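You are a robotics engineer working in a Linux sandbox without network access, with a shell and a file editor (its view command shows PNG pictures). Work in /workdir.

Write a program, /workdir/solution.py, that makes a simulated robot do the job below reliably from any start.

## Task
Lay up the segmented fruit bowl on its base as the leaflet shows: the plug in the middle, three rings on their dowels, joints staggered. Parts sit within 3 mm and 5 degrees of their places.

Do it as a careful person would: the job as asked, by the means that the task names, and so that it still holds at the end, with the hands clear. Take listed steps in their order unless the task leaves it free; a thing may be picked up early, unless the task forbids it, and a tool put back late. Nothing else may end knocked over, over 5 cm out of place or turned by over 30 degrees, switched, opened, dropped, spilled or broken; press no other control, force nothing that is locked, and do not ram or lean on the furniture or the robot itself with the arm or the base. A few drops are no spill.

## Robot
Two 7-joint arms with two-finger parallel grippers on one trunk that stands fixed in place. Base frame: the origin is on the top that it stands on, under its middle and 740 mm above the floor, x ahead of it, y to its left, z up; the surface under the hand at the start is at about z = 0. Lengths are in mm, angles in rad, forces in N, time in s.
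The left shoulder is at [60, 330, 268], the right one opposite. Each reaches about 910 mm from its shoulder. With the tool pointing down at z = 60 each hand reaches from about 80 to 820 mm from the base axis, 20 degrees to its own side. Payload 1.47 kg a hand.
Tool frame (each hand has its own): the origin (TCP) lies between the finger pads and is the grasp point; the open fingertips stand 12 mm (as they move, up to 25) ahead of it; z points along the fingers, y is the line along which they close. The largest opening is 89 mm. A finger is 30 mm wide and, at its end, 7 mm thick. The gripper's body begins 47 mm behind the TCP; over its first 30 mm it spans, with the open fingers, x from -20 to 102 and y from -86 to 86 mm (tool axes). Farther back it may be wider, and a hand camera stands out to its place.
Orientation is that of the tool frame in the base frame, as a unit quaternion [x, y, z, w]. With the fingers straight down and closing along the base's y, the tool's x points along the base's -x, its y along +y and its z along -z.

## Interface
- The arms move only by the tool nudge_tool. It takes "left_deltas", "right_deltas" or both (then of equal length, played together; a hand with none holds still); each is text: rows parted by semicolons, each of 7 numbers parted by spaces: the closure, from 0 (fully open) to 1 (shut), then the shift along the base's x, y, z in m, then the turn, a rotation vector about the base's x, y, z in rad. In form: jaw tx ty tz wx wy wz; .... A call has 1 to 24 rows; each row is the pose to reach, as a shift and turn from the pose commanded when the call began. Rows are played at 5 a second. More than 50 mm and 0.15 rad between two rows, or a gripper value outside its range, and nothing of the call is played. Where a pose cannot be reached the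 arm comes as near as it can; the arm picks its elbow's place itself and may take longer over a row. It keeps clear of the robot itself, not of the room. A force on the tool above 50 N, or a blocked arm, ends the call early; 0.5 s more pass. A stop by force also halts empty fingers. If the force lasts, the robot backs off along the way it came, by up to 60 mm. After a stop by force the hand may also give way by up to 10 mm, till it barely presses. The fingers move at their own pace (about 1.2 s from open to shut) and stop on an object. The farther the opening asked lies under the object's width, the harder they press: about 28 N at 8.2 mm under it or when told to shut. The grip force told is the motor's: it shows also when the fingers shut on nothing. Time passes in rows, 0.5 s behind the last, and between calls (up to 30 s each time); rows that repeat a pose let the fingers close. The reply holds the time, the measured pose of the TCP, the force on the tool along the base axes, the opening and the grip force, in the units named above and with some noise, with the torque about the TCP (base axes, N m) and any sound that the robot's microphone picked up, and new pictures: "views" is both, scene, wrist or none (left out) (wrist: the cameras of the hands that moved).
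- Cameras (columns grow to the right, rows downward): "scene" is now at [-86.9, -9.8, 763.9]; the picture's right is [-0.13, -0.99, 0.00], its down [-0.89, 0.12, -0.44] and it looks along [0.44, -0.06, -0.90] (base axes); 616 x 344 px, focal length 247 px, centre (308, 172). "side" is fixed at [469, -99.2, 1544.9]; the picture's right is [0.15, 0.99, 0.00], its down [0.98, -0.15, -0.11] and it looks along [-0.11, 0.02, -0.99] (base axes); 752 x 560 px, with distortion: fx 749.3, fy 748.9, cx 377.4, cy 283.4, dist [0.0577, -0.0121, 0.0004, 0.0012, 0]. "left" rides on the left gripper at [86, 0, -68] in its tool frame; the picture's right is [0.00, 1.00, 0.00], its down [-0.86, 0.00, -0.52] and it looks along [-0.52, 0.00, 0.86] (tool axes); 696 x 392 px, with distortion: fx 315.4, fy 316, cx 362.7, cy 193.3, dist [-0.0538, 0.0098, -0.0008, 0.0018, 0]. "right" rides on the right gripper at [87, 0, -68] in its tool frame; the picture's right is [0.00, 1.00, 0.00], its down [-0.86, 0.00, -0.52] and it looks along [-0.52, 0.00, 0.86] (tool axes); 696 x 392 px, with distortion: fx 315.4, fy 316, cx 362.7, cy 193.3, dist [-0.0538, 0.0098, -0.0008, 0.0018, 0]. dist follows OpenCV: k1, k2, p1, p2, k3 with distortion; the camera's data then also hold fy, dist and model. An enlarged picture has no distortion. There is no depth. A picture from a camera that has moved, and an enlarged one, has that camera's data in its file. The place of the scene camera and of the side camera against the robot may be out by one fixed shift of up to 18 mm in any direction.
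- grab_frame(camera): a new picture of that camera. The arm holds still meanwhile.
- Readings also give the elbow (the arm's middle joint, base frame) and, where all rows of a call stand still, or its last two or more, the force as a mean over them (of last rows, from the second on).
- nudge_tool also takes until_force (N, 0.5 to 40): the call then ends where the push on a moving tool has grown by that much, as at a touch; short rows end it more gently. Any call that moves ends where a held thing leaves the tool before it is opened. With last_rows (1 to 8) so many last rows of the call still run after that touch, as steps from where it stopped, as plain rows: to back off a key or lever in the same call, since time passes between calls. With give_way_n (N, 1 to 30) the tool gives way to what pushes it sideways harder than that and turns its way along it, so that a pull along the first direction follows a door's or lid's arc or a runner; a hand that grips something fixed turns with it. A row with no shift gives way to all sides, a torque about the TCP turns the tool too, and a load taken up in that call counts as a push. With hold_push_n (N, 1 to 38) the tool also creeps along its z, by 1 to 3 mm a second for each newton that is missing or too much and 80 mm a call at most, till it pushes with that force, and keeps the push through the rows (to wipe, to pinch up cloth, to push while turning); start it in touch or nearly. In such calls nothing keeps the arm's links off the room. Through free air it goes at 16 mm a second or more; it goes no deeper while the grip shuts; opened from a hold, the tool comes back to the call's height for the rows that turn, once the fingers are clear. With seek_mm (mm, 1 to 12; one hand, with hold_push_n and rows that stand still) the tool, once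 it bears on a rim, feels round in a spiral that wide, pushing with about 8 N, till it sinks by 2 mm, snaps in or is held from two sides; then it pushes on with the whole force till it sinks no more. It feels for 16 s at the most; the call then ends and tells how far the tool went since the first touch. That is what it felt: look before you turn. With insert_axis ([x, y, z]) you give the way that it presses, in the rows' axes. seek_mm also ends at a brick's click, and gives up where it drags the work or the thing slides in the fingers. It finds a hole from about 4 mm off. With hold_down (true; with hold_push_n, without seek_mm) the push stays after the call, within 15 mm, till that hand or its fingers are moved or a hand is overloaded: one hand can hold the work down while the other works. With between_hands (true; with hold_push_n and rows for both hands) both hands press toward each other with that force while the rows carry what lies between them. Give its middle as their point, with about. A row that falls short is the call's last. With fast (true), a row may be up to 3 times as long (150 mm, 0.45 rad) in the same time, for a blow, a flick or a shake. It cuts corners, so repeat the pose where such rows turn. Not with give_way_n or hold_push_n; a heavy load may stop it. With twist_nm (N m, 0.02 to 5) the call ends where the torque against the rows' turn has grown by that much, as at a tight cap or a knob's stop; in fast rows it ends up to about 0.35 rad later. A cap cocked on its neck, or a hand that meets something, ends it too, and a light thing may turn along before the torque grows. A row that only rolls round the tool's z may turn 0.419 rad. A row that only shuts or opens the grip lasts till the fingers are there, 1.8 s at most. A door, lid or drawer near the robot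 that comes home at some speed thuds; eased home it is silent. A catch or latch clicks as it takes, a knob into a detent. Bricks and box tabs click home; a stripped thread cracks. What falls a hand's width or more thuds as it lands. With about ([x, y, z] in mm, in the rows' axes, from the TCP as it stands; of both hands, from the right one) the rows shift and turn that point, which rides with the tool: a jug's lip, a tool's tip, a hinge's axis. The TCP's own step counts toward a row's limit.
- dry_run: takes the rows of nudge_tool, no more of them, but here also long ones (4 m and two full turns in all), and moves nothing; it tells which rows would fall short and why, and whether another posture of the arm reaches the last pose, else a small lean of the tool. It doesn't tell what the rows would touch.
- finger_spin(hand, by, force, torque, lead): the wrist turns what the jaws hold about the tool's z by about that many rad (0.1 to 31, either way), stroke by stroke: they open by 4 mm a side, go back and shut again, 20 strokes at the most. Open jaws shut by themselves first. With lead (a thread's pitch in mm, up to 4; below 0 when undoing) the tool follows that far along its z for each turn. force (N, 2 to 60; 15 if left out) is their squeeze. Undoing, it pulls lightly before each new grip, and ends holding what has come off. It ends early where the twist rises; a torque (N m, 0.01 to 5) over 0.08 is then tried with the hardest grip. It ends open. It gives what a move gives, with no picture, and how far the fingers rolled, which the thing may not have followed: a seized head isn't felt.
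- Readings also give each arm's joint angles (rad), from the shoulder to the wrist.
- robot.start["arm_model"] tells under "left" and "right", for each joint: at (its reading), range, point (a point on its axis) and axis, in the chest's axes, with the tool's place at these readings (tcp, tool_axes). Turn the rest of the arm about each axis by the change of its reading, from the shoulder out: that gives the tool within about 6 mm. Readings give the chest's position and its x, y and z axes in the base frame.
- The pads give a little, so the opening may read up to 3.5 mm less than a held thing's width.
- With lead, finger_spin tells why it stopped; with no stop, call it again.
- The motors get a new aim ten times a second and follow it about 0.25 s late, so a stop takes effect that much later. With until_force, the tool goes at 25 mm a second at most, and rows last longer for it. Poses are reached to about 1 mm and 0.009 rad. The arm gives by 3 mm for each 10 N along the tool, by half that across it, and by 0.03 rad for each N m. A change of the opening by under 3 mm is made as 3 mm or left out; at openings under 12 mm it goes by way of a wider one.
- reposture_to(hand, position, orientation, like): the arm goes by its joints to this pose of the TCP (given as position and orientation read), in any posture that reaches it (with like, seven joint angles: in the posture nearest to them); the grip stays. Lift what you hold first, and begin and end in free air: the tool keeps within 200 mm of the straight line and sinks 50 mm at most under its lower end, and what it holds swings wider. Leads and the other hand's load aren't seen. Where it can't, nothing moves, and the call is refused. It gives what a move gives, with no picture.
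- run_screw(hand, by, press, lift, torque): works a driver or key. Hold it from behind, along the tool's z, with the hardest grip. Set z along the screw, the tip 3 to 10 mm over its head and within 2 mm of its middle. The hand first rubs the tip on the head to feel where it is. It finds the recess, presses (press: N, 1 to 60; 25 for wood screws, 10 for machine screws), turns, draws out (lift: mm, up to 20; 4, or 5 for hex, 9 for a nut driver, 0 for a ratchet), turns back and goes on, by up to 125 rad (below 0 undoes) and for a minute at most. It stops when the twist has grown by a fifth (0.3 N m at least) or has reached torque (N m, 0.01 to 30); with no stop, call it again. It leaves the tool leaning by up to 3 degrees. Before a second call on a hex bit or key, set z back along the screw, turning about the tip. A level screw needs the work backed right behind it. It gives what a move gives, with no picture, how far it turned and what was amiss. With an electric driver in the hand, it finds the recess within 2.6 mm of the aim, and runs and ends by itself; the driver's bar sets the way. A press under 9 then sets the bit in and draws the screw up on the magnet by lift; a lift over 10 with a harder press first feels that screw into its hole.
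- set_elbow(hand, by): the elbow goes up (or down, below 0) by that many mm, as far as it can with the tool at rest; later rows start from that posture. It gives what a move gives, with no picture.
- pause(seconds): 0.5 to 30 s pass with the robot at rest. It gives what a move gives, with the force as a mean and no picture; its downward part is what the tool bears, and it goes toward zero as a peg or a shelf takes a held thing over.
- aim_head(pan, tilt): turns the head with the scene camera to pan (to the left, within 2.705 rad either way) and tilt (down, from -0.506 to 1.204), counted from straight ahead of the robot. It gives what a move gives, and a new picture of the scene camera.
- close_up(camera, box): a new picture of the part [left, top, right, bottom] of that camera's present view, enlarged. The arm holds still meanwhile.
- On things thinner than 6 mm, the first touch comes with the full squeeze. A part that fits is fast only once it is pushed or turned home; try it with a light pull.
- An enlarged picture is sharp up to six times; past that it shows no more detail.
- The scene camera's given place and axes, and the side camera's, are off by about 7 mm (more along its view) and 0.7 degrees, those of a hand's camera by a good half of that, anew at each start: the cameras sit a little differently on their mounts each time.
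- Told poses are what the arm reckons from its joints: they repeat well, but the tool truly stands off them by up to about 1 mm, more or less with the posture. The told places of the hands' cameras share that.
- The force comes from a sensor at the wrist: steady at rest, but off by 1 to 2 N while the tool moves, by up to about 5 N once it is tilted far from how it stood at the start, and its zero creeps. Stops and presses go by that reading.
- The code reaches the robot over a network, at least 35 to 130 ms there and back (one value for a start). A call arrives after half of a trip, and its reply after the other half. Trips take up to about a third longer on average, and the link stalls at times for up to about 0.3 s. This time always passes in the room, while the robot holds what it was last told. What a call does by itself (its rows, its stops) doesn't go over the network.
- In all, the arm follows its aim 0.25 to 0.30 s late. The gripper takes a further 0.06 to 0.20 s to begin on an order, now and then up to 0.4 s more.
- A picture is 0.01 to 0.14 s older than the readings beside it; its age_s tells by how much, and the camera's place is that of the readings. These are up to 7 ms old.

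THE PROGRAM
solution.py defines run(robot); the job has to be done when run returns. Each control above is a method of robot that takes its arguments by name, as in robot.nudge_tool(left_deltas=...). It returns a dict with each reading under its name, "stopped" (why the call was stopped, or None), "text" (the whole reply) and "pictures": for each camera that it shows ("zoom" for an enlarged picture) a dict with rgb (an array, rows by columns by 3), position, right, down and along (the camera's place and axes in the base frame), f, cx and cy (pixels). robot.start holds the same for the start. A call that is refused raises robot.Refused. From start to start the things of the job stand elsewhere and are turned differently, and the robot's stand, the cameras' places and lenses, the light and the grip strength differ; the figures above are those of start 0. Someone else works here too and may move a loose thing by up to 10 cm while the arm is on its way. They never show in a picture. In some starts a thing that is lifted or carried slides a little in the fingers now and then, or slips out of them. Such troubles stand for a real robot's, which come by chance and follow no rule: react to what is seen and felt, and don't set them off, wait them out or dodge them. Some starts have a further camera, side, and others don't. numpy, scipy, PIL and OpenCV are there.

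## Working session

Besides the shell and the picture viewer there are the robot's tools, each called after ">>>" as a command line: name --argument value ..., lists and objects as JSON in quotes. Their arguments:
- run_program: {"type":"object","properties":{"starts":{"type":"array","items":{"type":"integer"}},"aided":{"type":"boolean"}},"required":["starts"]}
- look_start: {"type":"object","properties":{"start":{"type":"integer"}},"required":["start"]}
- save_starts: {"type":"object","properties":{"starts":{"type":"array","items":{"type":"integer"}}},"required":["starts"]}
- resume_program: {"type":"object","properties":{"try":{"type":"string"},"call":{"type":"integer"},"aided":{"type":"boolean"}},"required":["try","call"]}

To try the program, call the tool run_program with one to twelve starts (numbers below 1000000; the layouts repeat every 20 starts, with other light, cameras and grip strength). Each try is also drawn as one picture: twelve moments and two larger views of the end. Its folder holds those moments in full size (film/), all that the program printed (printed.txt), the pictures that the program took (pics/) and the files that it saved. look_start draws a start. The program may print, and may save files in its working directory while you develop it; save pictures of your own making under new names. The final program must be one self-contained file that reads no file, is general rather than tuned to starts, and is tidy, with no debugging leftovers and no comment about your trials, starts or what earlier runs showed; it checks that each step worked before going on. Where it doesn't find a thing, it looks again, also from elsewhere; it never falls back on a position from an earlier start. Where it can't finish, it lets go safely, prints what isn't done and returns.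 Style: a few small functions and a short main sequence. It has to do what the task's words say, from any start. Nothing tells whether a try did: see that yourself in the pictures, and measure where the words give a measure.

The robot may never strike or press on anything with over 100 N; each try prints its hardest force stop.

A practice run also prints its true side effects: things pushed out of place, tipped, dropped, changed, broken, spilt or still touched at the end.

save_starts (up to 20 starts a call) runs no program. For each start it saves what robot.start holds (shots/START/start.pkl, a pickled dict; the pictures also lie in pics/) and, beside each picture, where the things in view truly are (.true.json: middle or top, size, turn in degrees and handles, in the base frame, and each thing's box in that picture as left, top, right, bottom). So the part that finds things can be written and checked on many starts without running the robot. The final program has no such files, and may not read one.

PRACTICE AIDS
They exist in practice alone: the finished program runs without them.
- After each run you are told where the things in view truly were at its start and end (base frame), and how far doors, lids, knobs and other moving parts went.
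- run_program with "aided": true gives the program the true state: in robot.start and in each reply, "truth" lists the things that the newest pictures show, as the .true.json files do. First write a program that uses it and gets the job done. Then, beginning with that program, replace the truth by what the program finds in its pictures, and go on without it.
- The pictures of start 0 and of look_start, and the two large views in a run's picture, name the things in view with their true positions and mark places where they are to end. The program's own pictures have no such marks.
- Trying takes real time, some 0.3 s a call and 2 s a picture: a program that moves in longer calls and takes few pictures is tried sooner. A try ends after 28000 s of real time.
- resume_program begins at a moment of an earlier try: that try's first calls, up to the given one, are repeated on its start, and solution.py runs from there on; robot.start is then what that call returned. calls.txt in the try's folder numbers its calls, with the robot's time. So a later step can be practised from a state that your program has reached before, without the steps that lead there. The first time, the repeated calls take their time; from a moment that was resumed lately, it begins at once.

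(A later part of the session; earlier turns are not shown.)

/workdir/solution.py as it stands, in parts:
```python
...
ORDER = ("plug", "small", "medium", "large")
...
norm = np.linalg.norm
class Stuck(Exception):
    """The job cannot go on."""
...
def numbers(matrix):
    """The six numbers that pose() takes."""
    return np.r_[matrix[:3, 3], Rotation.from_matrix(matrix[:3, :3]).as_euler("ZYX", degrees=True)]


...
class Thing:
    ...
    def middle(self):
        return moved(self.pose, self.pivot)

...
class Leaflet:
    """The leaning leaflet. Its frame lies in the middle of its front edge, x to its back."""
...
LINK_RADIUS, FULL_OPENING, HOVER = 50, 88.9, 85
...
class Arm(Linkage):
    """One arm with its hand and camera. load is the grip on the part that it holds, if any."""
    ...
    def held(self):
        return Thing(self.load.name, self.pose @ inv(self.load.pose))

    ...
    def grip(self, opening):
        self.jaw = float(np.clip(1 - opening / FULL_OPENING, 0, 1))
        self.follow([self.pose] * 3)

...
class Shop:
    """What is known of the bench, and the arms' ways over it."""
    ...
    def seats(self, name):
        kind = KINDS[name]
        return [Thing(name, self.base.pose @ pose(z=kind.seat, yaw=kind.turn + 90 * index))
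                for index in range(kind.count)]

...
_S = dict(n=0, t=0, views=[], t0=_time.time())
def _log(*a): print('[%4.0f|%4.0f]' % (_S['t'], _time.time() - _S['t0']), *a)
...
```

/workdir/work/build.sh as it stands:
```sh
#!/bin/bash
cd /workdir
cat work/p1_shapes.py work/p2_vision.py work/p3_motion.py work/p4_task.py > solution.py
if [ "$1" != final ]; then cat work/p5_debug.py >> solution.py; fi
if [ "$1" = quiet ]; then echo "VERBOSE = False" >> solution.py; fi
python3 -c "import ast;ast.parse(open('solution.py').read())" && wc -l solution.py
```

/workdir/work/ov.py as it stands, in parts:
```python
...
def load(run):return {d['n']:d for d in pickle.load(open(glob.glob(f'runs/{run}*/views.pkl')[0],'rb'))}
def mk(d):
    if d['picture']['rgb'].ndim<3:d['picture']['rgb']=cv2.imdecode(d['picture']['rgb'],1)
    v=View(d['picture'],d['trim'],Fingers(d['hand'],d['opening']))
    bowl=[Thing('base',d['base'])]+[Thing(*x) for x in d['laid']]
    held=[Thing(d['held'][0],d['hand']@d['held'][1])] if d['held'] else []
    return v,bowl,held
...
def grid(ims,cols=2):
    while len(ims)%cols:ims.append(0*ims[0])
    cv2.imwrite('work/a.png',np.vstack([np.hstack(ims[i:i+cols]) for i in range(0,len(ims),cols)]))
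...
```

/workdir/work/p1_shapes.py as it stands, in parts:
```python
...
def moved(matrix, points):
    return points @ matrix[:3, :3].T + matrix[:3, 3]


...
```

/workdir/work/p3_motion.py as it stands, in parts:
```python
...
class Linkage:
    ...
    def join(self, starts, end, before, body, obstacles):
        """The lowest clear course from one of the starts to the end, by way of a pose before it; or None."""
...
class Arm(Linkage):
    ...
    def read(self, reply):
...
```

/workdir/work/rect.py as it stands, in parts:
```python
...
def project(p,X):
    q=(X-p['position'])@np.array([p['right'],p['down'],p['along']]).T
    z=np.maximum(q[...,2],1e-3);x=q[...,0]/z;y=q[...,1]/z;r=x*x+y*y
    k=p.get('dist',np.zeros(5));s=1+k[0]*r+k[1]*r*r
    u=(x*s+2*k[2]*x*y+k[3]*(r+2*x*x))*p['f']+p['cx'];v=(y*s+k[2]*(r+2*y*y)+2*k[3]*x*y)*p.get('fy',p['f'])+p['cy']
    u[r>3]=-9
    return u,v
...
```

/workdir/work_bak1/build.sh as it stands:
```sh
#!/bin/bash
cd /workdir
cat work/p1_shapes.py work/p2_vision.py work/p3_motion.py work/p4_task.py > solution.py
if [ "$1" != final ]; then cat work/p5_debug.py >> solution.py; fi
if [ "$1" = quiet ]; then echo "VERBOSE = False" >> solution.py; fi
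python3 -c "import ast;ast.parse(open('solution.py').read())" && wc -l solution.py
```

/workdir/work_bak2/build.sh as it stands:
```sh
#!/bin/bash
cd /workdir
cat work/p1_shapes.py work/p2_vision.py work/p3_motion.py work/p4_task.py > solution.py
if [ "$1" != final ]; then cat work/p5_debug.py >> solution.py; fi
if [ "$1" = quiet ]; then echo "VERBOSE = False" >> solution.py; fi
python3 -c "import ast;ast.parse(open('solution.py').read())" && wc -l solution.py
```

View /workdir/work/a.png

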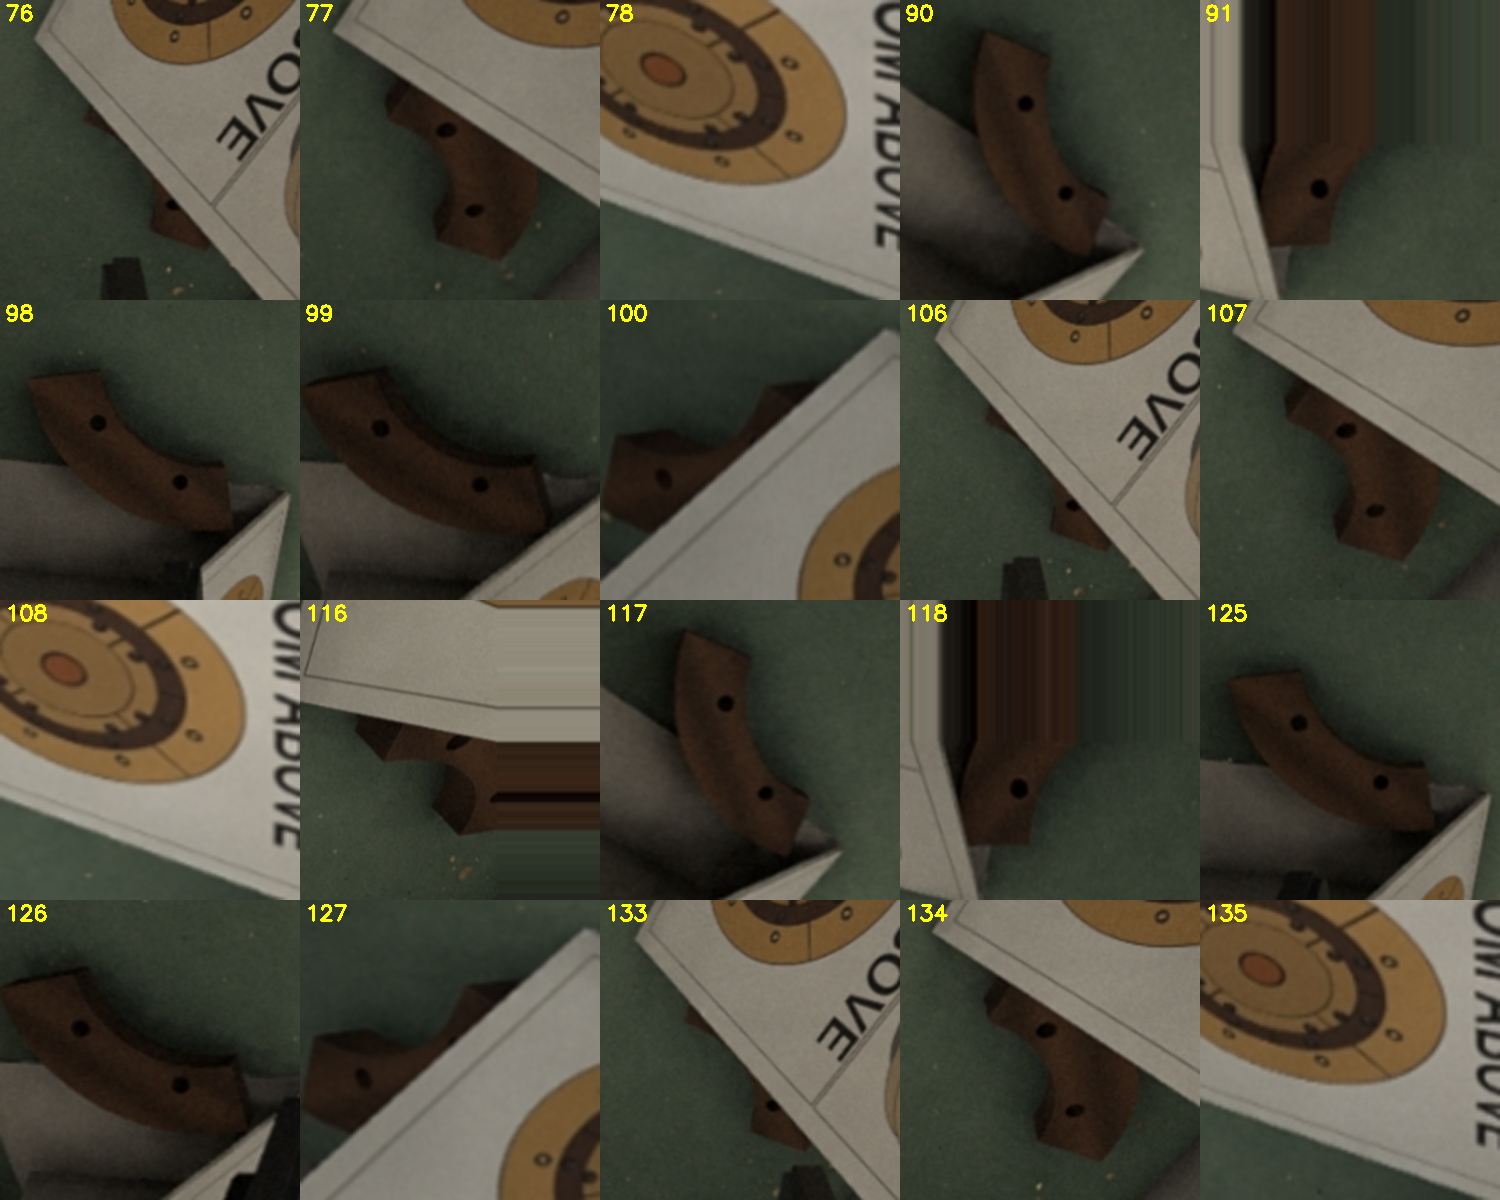

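```bash
cd /workdir; python3 - <<'E'
L=[l.split() for l in open('runs/036_start76/calls.txt')]
c={'nudge_tool':'n','reposture_to':'R','grab_frame':'G','dry_run':'d','aim_head':'h'}
for i in range(180,len(L),50):
    print(L[i][0],L[i][1],''.join(c[l[3]] for l in L[i:i+50]))
E
cat work/x5.py; cat work/pv.py
```

```text
181 291.0 nGnnnnRRnGnnnnnRdnRnGdnnGnnnRnGnGnnGnnGnRdnRnGdnnG
231 367.4 nnnRGnGnnGnnGRdnRnGdnnGnnnRGnGnnGnnGRRdnRRnnGdnnGn
281 441.4 nnnnRnnGnnRGRRRGRRGRGRRRRGRGRGRRRnGnRRdnRnnGdnnGnn
331 536.7 nnRRGnGnnGnnGRdnRRnnnGdnnGnnnnnRRRRGRRRGRRGRGRRRRG
381 623.4 RGRRGRRRnnGnnRRdnRRnnnGdnnGnnnnRRnRnnnGnnnnnnnRnRn
431 711.4 nRnGnnnnnRRnRnnRnGnnnnnRnnnnnRnGnnnnnRRnnnRnGnnnnn
481 816.1 RnRnnRnGnnnnnRnRnnRnGnnnnnRnRnnRnGnnnnnRnRnRnnGnnn
531 907.6 nnnRRnRnGnnnnnRnnnnnRnGnnnnnRnnnnnRnGnnnnnRRnRnGnn
581 1027.2 nnnRRnRRnGnnnnnRRRRnRnGnnnnnRRnRnGnnnnnRRnRnGnnnnn
631 1133.3 RRRnRnnGnnnnnnRRnRnGnnnnnRRRRnnRnGnnnnnRnRRRnRRnGn
681 1248.9 nnnnRRRRRRnGnnnnnRRdnRGdnnGnnRnGnnnnnR

# test: drop parts onto other parts, then do the job
def drop_on(shop, rng, height):
    segs = [p for p in shop.loose if p.kind.inner and p.flat and 200 < p.middle[0] < 520 and abs(p.middle[1] - shop.base.middle[1]) < 430]
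    for _ in range(12):
        a, b = (segs[i] for i in rng.choice(len(segs), 2, replace=False))
        mid = (b.middle if height < 50 else shop.base.middle + polar(rng.uniform(20, 70), rng.uniform(0, 360))) * (1, 1, 0) + np.r_[rng.uniform(-18, 18, 2), height]
        places = [Thing(a.name, pose(*mid, rng.uniform(0, 360)) @ pose(-a.pivot[0])) for _ in range(4)]
        for arm in shop.arms: shop.park(arm)
        c = choose(shop, [a], places, True)
        if not c: continue
        try:
            take(shop, *c); arm = c[0]
            place = carry(shop, arm, places)
            arm.move(shifted(arm.pose, (0, 0, -rng.uniform(0, 35))))
            _log('DROP', a.name, 'on', b.name if height < 50 else 'bowl', mid.round()); shop.trail = mid * (1, 1, 0)
            arm.load = None; arm.grip(70); arm.move(shifted(arm.pose, (0, 0, 55)))
        except Setback as s: print(s)
        search(shop)
        _log('AFTER', shop.missing(), [(p.name, p.middle.round().tolist()) for p in shop.loose if norm((p.middle - mid)[:2]) < 110])
        return
_gb2 = get_bearings
def get_bearings(shop):
    _gb2(shop); rng = np.random.default_rng(int(shop.loose[0].middle[0] * 100))
    for _ in range(3): drop_on(shop, rng, 35)
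# plain views: python3 work/pv.py run cols n...
exec(open('work/ov.py').read().split("if __name__")[0])
D=load(sys.argv[1]);ims=[mk(D[int(n)])[0].picture['rgb'][...,::-1].copy() for n in sys.argv[3:]]
grid(ims,int(sys.argv[2]))
```

View /workdir/runs/036_start76/film.png

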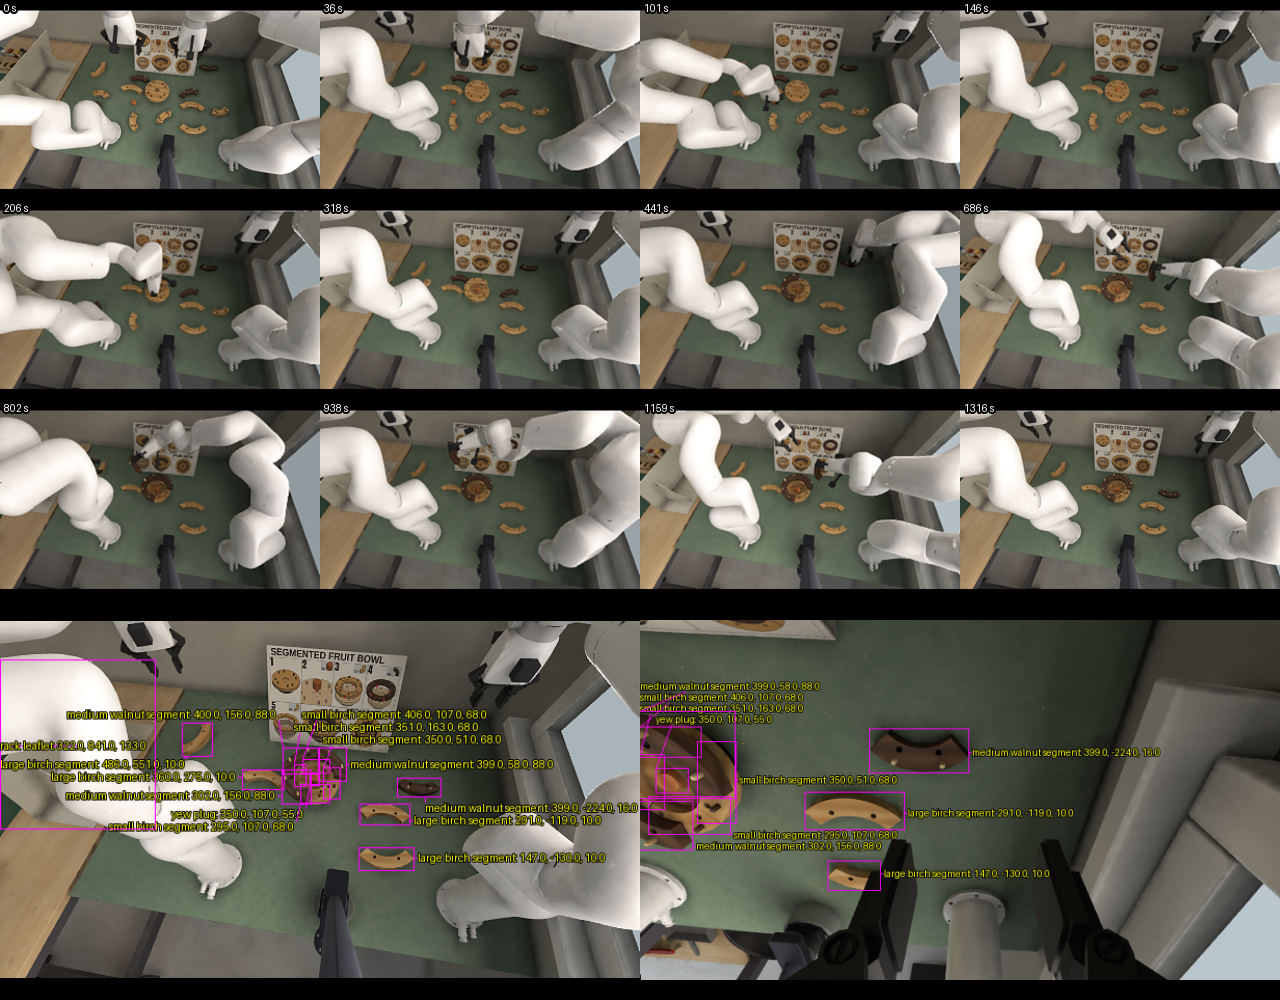

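```bash
cd /workdir; python3 - <<'E'
import pickle
D=pickle.load(open('runs/037_start76/views.pkl','rb'))
start,_=pickle.load(open('runs/037_start76/moves.pkl','rb'))
d=D[100]
pickle.dump(dict(base=d['base'],leaflet=d['leaflet'],model=start['arm_model'],trims={s:[e for e in D if e['side']==s][-1]['trim'] for s in ('left','right')}),open('work/s76.pkl','wb'))
pickle.dump([e for e in D if 60<=e['n']<=135 or e['n'] in (526,527,528,699,700,701)],open('runs/037_start76/views_small.pkl','wb'))
print(d['base'][:3,3],d['leaflet'][:3,3])
E
cat > work/x7.py <<'E'

# resume helper: state of start 76 with one medium seat free
_init7 = Shop.__init__
def init7(self, robot):
    robot.start.setdefault('arm_model', _pickle.load(open('/workdir/work/s76.pkl', 'rb'))['model']); _init7(self, robot)
Shop.__init__ = init7
def get_bearings(shop):
    s = _pickle.load(open('/workdir/work/s76.pkl', 'rb'))
    shop.base.pose, shop.leaflet = s['base'], Leaflet(s['leaflet'], 428)
    for arm in shop.arms: arm.trim = s['trims'][arm.side]; arm.jaw = float(np.clip(1 - arm.opening / FULL_OPENING, 0, 1))
    shop.laid = shop.seats('plug') + shop.seats('small') + [p for p in shop.seats('medium') if norm(p.middle[:2] - FREE_SEAT) > 30]
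    shop.trail = TRAIL
    ORDER_ = ORDER
_lay_next = lay_next
def lay_next(shop, name):
    if name == 'large': raise Stuck('test over')
    _lay_next(shop, name)
_ho = hand_over
def hand_over(shop, giver):
    _S['ho'] = _S.get('ho', 0) + 1
    if _S['ho'] > 3: raise Stuck('test over')
    _log('HAND OVER', giver.side, 'w', giver.opening, 'held', numbers(giver.held().pose), 'grip', numbers(giver.load.pose))
    _ho(shop, giver)
_clasp = Arm.clasp
def clasp(self, part, grip):
    r = _clasp(self, part, grip); _log('  clasp', self.side, r, 'want %.1f' % grip.width, 'opening', self.opening, 'view', _S['n']); return r
Arm.clasp = clasp
E
work/build.sh; cat work/x7.py >> solution.py; echo "FREE_SEAT, TRAIL = (302, 58), None" >> solution.py
```

```text
[350.64987793 106.68443004   0.        ] [530.64987793  86.68443004   0.        ]
1686 solution.py
```

>>> resume_program --try "036_start76" --call 395

```text
start 76: the program ran to its end; ended at 876 s after 120 calls; force stops 0; side effects: none; picture: runs/038_start76/film.png
truly, at the start (base frame, mm): yew plug middle [263.0, 241.0, 13.0], turned -164.0 degrees; small birch segment middle [141.0, 211.0, 16.0], turned 107.0 degrees; small birch segment middle [292.0, 467.0, 16.0], turned -1.0 degrees; small birch segment middle [280.0, -287.0, 16.0], turned -160.0 degrees; small birch segment middle [197.0, 41.0, 16.0], turned 47.0 degrees; medium walnut segment middle [172.0, 453.0, 16.0], turned -81.0 degrees; medium walnut segment middle [450.0, 245.0, 16.0], turned 0.0 degrees; medium walnut segment middle [385.0, -96.0, 16.0], turned 23.0 degrees; medium walnut segment middle [620.0, -225.0, 16.0], turned -179.0 degrees; large birch segment middle [360.0, 275.0, 10.0], turned -4.0 degrees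; large birch segment middle [486.0, 551.0, 10.0], turned -108.0 degrees; large birch segment middle [291.0, -119.0, 10.0], turned 0.0 degrees; large birch segment middle [147.0, -130.0, 10.0], turned -175.0 degrees; bowl leaflet middle [623.0, 90.0, 133.0], turned -89.0 degrees
truly, at the end (base frame, mm): yew plug middle [350.0, 107.0, 55.0], turned -124.0 degrees; small birch segment middle [350.0, 51.0, 68.0], turned -90.0 degrees; small birch segment middle [295.0, 107.0, 68.0], turned 180.0 degrees; small birch segment middle [351.0, 163.0, 68.0], turned 90.0 degrees; small birch segment middle [406.0, 107.0, 68.0], turned 0.0 degrees; medium walnut segment middle [400.0, 57.0, 88.0], turned -45.0 degrees; medium walnut segment middle [302.0, 156.0, 88.0], turned 135.0 degrees; medium walnut segment middle [400.0, 156.0, 88.0], turned 45.0 degrees; medium walnut segment middle [402.0, 113.0, 95.0], turned -49.0 degrees; large birch segment middle [360.0, 275.0, 10.0], turned -4.0 degrees; large birch segment middle [486.0, 551.0, 10.0], turned -108.0 degrees; large birch segment middle [291.0, -119.0, 10.0], turned 0.0 degrees; large birch segment middle [147.0, -130.0, 10.0], turned -175.0 degrees; rack leaflet middle [322.0, 841.0, 133.0], turned 180.0 degrees
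                                                                                                                                                                                                                                                                                                                                                                                                                                                                                                                                                                                                                                                                                                                                                                                                                                                                                                                                                                                                                                                                                                                                                                                                                                                                                                                                                                                                                                                                                                                                                                                                                                                                                                                                                                                                                                                                                                                                                                                                                                                                                                                                                                                                                                                                                                                                                                                                                                                                                                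                                           
[ 876| 704] end: laid 8 picks 1 gap 11 room right 768.1
```

```bash
cd /workdir; grep -v '^ *$' runs/038_start76/printed.txt | cut -c1-200 | head -50
```

```text
[ 678| 487]  note 4 4 missing ['medium'] []
[ 748| 557]  note 14 5 missing [] [('medium', array([ 713., -274.,   23.]), 159)]
[ 752| 560] no choice [('medium', array([ 713., -274.]))] True 0.1s
[ 752| 563] FETCH medium [ 713. -274.] right phi 24 lean 180 w 38 open 52 pull 0 cost 2.1 roll 180 veto 0 2.1s
[ 768| 573]    between 16 True 0.62 [-0.5 -0.3  0.1]
[ 770| 575]   clasp right True want 37.9 opening 37.6 view 16
[ 773| 578] HAND OVER right w 37.6 held [ 636.4 -263.2   49.4   -7.7  -19.9 -179.8] grip [ 70.6  31.   -7.9 -65.7   0.1 179.7]
[ 773| 583] MEET right [406.3 210.8 152.8  32.  -45.5  48.8] grip [  71.2  -35.4   29.7 -102.    55.     0. ] 5.1s
[ 801| 613]   clasp left False want 37.9 opening 52.0 view 17
a medium part was not handed over
[ 805| 618] HAND OVER right w 37.6 held [ 344.3  237.8  190.1   -5.6   11.3 -118. ] grip [ 70.9  30.3  -7.9 -66.1   0.3 179.7]
[ 805| 620] MEET right [406.8  51.  153.4  32.2 -45.7  48.7] grip [  71.2  -35.4   29.7 -102.    55.     0. ] 2.3s
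[ 823| 640]   clasp left False want 37.9 opening 52.0 view 18
a medium part was not handed over
[ 827| 644] HAND OVER right w 37.6 held [ 343.1   79.   190.1   -5.4   11.4 -118.3] grip [ 70.8  30.5  -7.7 -66.5   0.5 179.7]
[ 827| 646] MEET right [394.   61.7 153.2   2.4 -46.   48.6] grip [  71.2  -35.4   29.7 -102.    55.     0. ] 2.2s
[ 838| 659]    REFUSED right [ 507.2   -6.6  226.5 -151.    32.8  -13.6] [ 3.  0.  3. 24. 16.  8. 15.] [ 3. -0.  3. 23.  6.  3. -5.] then off by 1
[ 845| 668]    REFUSED right [394.   61.7 200.    2.4 -46.   48.6] [ 3. -0.  3. 23.  6.  3. -5.] [  3.   2.   3.  27.  -4.  -8. -24.] then off by 1
[ 861| 685]   clasp left False want 37.9 opening 52.0 view 19
a medium part was not handed over
Not done: test over. Parts still to be laid: 0 plug, 0 small, 1 medium, 4 large.
[ 876| 704] end: laid 8 pictures 19 []
[ 876| 704] end: laid 8 picks 1 gap 11 room right 768.1
```

View /workdir/runs/038_start76/film.png

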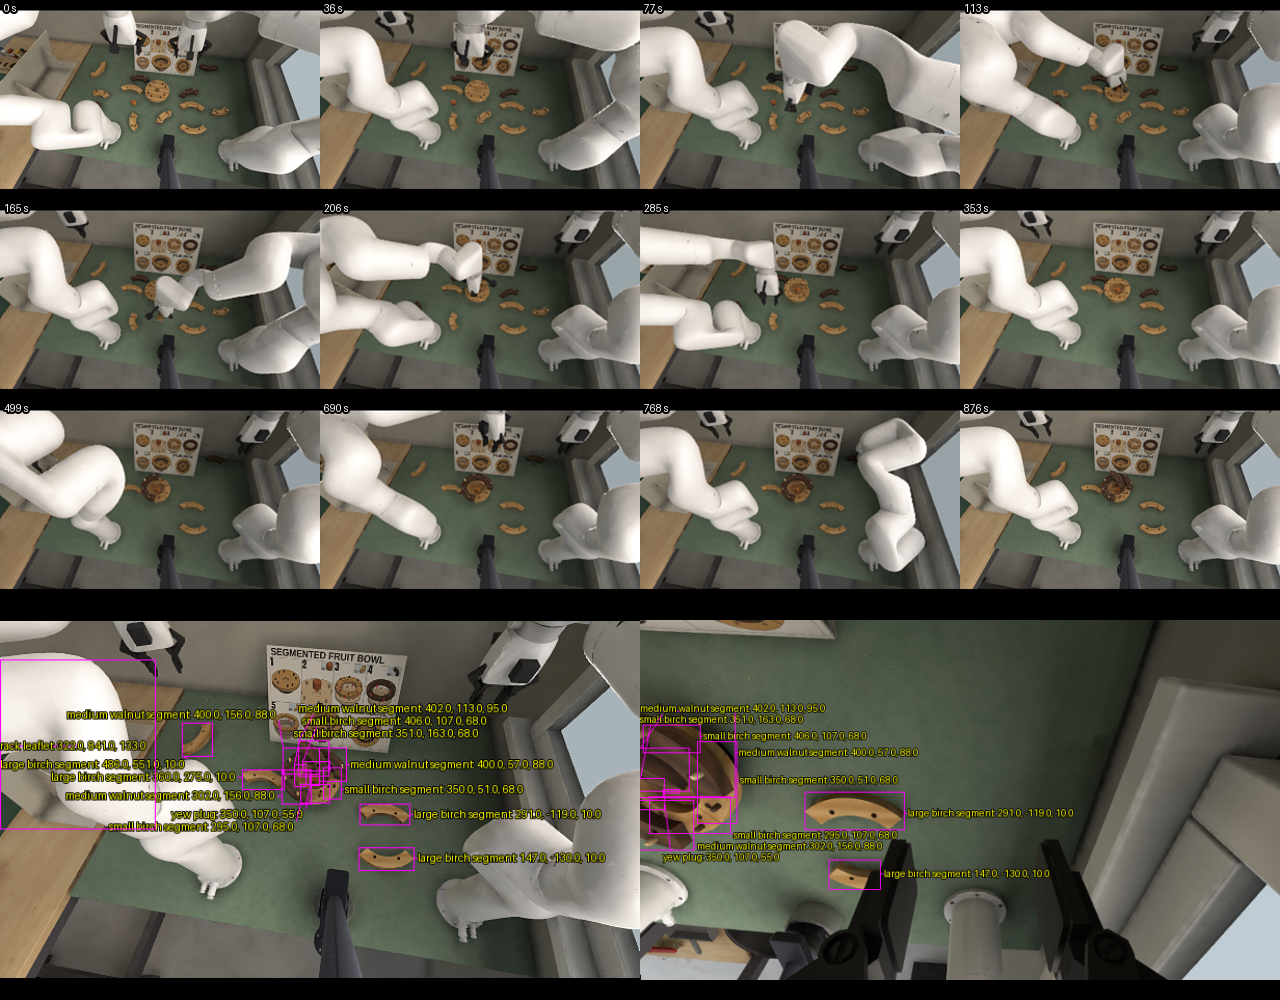

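```bash
cd /workdir; python3 work/pv.py 038 2 16 17 18 19; ls runs/038_start76 runs/038_start76/film | head -30; tail -32 runs/038_start76/calls.txt | head -5
```

```text
runs/038_start76:
calls.txt
film
film.png
moves.pkl
pics
printed.txt
solution.py
views.pkl

runs/038_start76/film:
00_0s.png
01_36s.png
02_77s.png
03_113s.png
04_165s.png
05_206s.png
06_285s.png
07_353s.png
08_499s.png
09_690s.png
10_768s.png
11_876s.png
482 813.8 s reposture_to
483 815.3 s nudge_tool
484 815.4 s grab_frame
485 816.3 s nudge_tool
486 819.6 s nudge_tool
```

View /workdir/work/a.png

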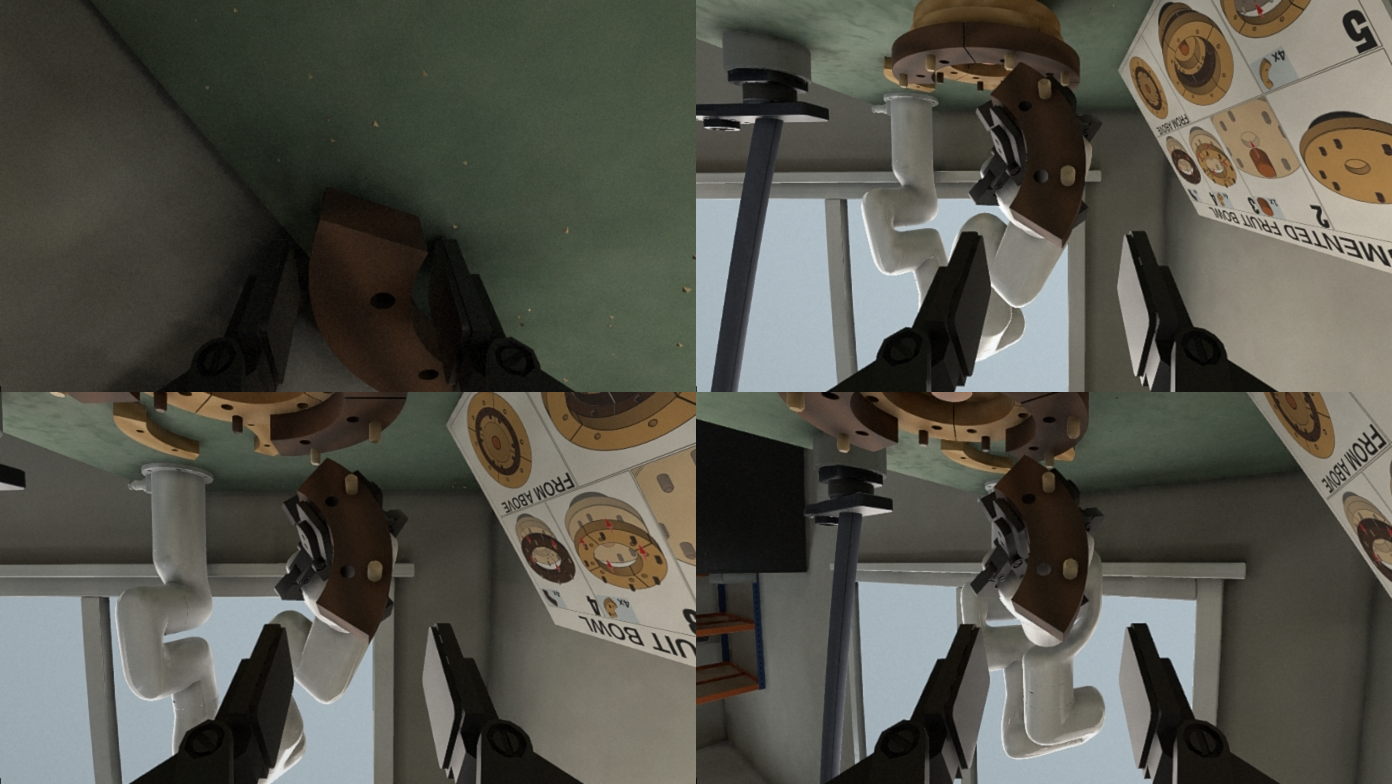

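```bash
cd /workdir; mkdir -p runs/037s; cp runs/037_start76/views_small.pkl runs/037s/views.pkl; cat > work/t_leaf.py <<'E'
exec(open('work/ov.py').read().split("if __name__")[0])
D=load('037s');ims=[]
for n in (98,117):
    v,bowl,held=mk(D[n]);L=Leaflet(D[n]['leaflet'],420);im=v.picture['rgb'][...,::-1].copy()
    im=np.clip(im*1.6,0,255).astype(np.uint8)
    for y in (-210,210):
        c=np.array([(0,y,0),(140,y,265),(195,y,0),(0,y,0)],float)
        for a,b in zip(c,c[1:]):
            for q in v.project(moved(L.pose,np.linspace(a,b,60))): cv2.circle(im,tuple(map(int,q)),1,(0,255,255),-1)
    ims.append(im)
grid(ims,2)
E
python3 work/t_leaf.py
```

```text
(no output)
```

View /workdir/work/a.png

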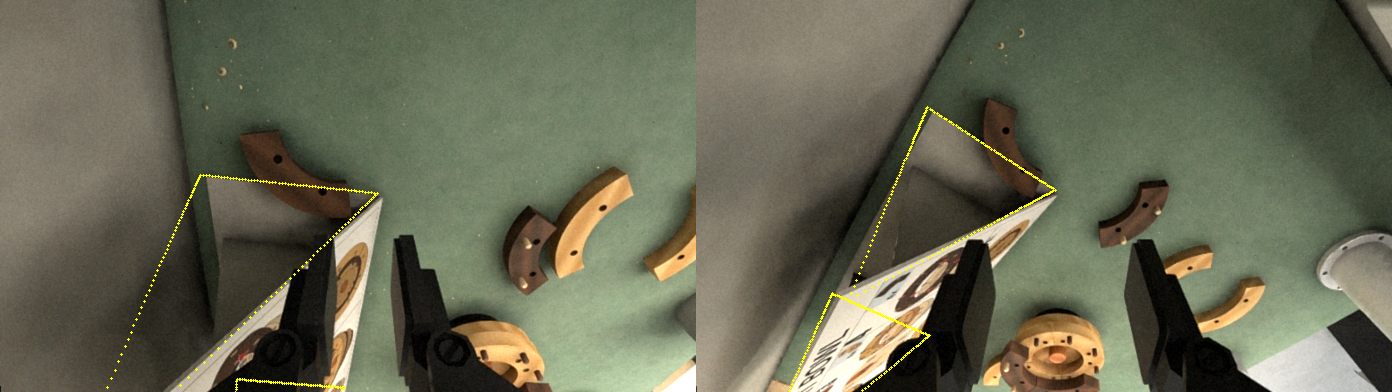

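```bash
cd /workdir; cat > work/t_leaf2.py <<'E'
exec(open('work/ov.py').read().split("if __name__")[0])
np.set_printoptions(precision=0,suppress=True)
D=load('037s')
def back(n,px,z):
    v,_,_=mk(D[n]);L=D[n]['leaflet']
    r=least_squares(lambda p:v.project(moved(L,np.r_[p,z]))-px,[100,-180]);return r.x
for n,px in ((98,(222,238)),(98,(330,246)),(98,(207,178)),(98,(378,197)),(98,(212,320)),(117,(911-696,166)),(117,(1005-696,215)),(117,(929-696,113))):
    print(n,px,back(n,np.array(px,float),3))
E
python3 work/t_leaf2.py; cat work/sub.py; ls work/*.py; grep -n "LEANS\|grasps(\|LEAFLET_DEPTH" work/p[1-4]*.py
```

```text
98 (222, 238) [ 180. -126.]
98 (330, 246) [  48. -130.]
98 (207, 178) [ 187. -209.]
98 (378, 197) [  -1. -207.]
98 (212, 320) [214.  37.]
117 (215, 166) [ 179. -125.]
117 (309, 215) [  34. -134.]
117 (233, 113) [ 190. -206.]
def sub(f,*pairs):
    p='/workdir/work/'+f;s=open(p).read()
    for a,b in pairs:
        assert s.count(a)==1,(f,a,s.count(a))
        s=s.replace(a,b)
    open(p,'w').write(s)
work/at.py
work/col.py
work/common.py
work/e_plug.py
work/e_rep.py
work/e_self.py
work/h.py
work/lay.py
work/lib0.py
work/m.py
work/meas.py
work/meas2.py
work/mock.py
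work/mont.py
work/mv.py
work/mv2.py
work/old_p3.py
work/old_p4.py
work/ov.py
work/p1_shapes.py
work/p2_vision.py
work/p3_motion.py
work/p4_task.py
work/p5_debug.py
work/pv.py
work/rect.py
work/rep.py
work/sub.py
work/t_bowl.py
work/t_cal.py
work/t_col.py
work/t_dry.py
work/t_gap.py
work/t_home.py
work/t_leaf.py
work/t_leaf0.py
work/t_leaf2.py
work/t_moves.py
work/t_odd.py
work/t_odd2.py
work/t_part.py
work/t_plan.py
work/t_plug.py
work/t_plug2.py
work/t_plug3.py
work/t_plug4.py
work/t_replay.py
work/t_sight.py
work/t_sock.py
work/t_vis.py
work/t_wall.py
work/t_why.py
work/x.py
work/x1.py
work/x2.py
work/x3.py
work/x4.py
work/x5.py
work/x6.py
work/x7.py
work/p1_shapes.py:33:LEAFLET_WIDTH, LEAFLET_DEPTH, LEAFLET_HEIGHT, LEAFLET_RUN = 420, 195, 265, 140
work/p1_shapes.py:233:        return np.max([face, abs(y) - self.width / 2, z - LEAFLET_HEIGHT, x - LEAFLET_DEPTH], 0)
work/p1_shapes.py:237:        return moved(self.pose, np.vstack([lattice((0, LEAFLET_DEPTH), sides, (0,)),
work/p1_shapes.py:238:                                           lattice((LEAFLET_RUN, LEAFLET_DEPTH), sides, (LEAFLET_HEIGHT,))]))
work/p3_motion.py:8:HEIGHTS, LEANS = (150, 200, 260, 340), (0, 15, 30, 45, 55)
work/p3_motion.py:290:        for turn, lean in itertools.product(range(0, 360, 20), LEANS):
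work/p3_motion.py:294:    for along, turn, lean in itertools.product((0, -12, 12, -24, 24, -34, 34), (-90, 90), LEANS):
work/p3_motion.py:330:def grasps(part, obstacles, centre, square):
work/p4_task.py:218:               for part in parts for grasp in grasps(part, shop.obstacles(but=part), shop.base.middle, square)
work/p4_task.py:234:    return not any(grasps(part, [shop.room, shop.leaflet, shop.base, *rings], shop.base.middle, True))
```

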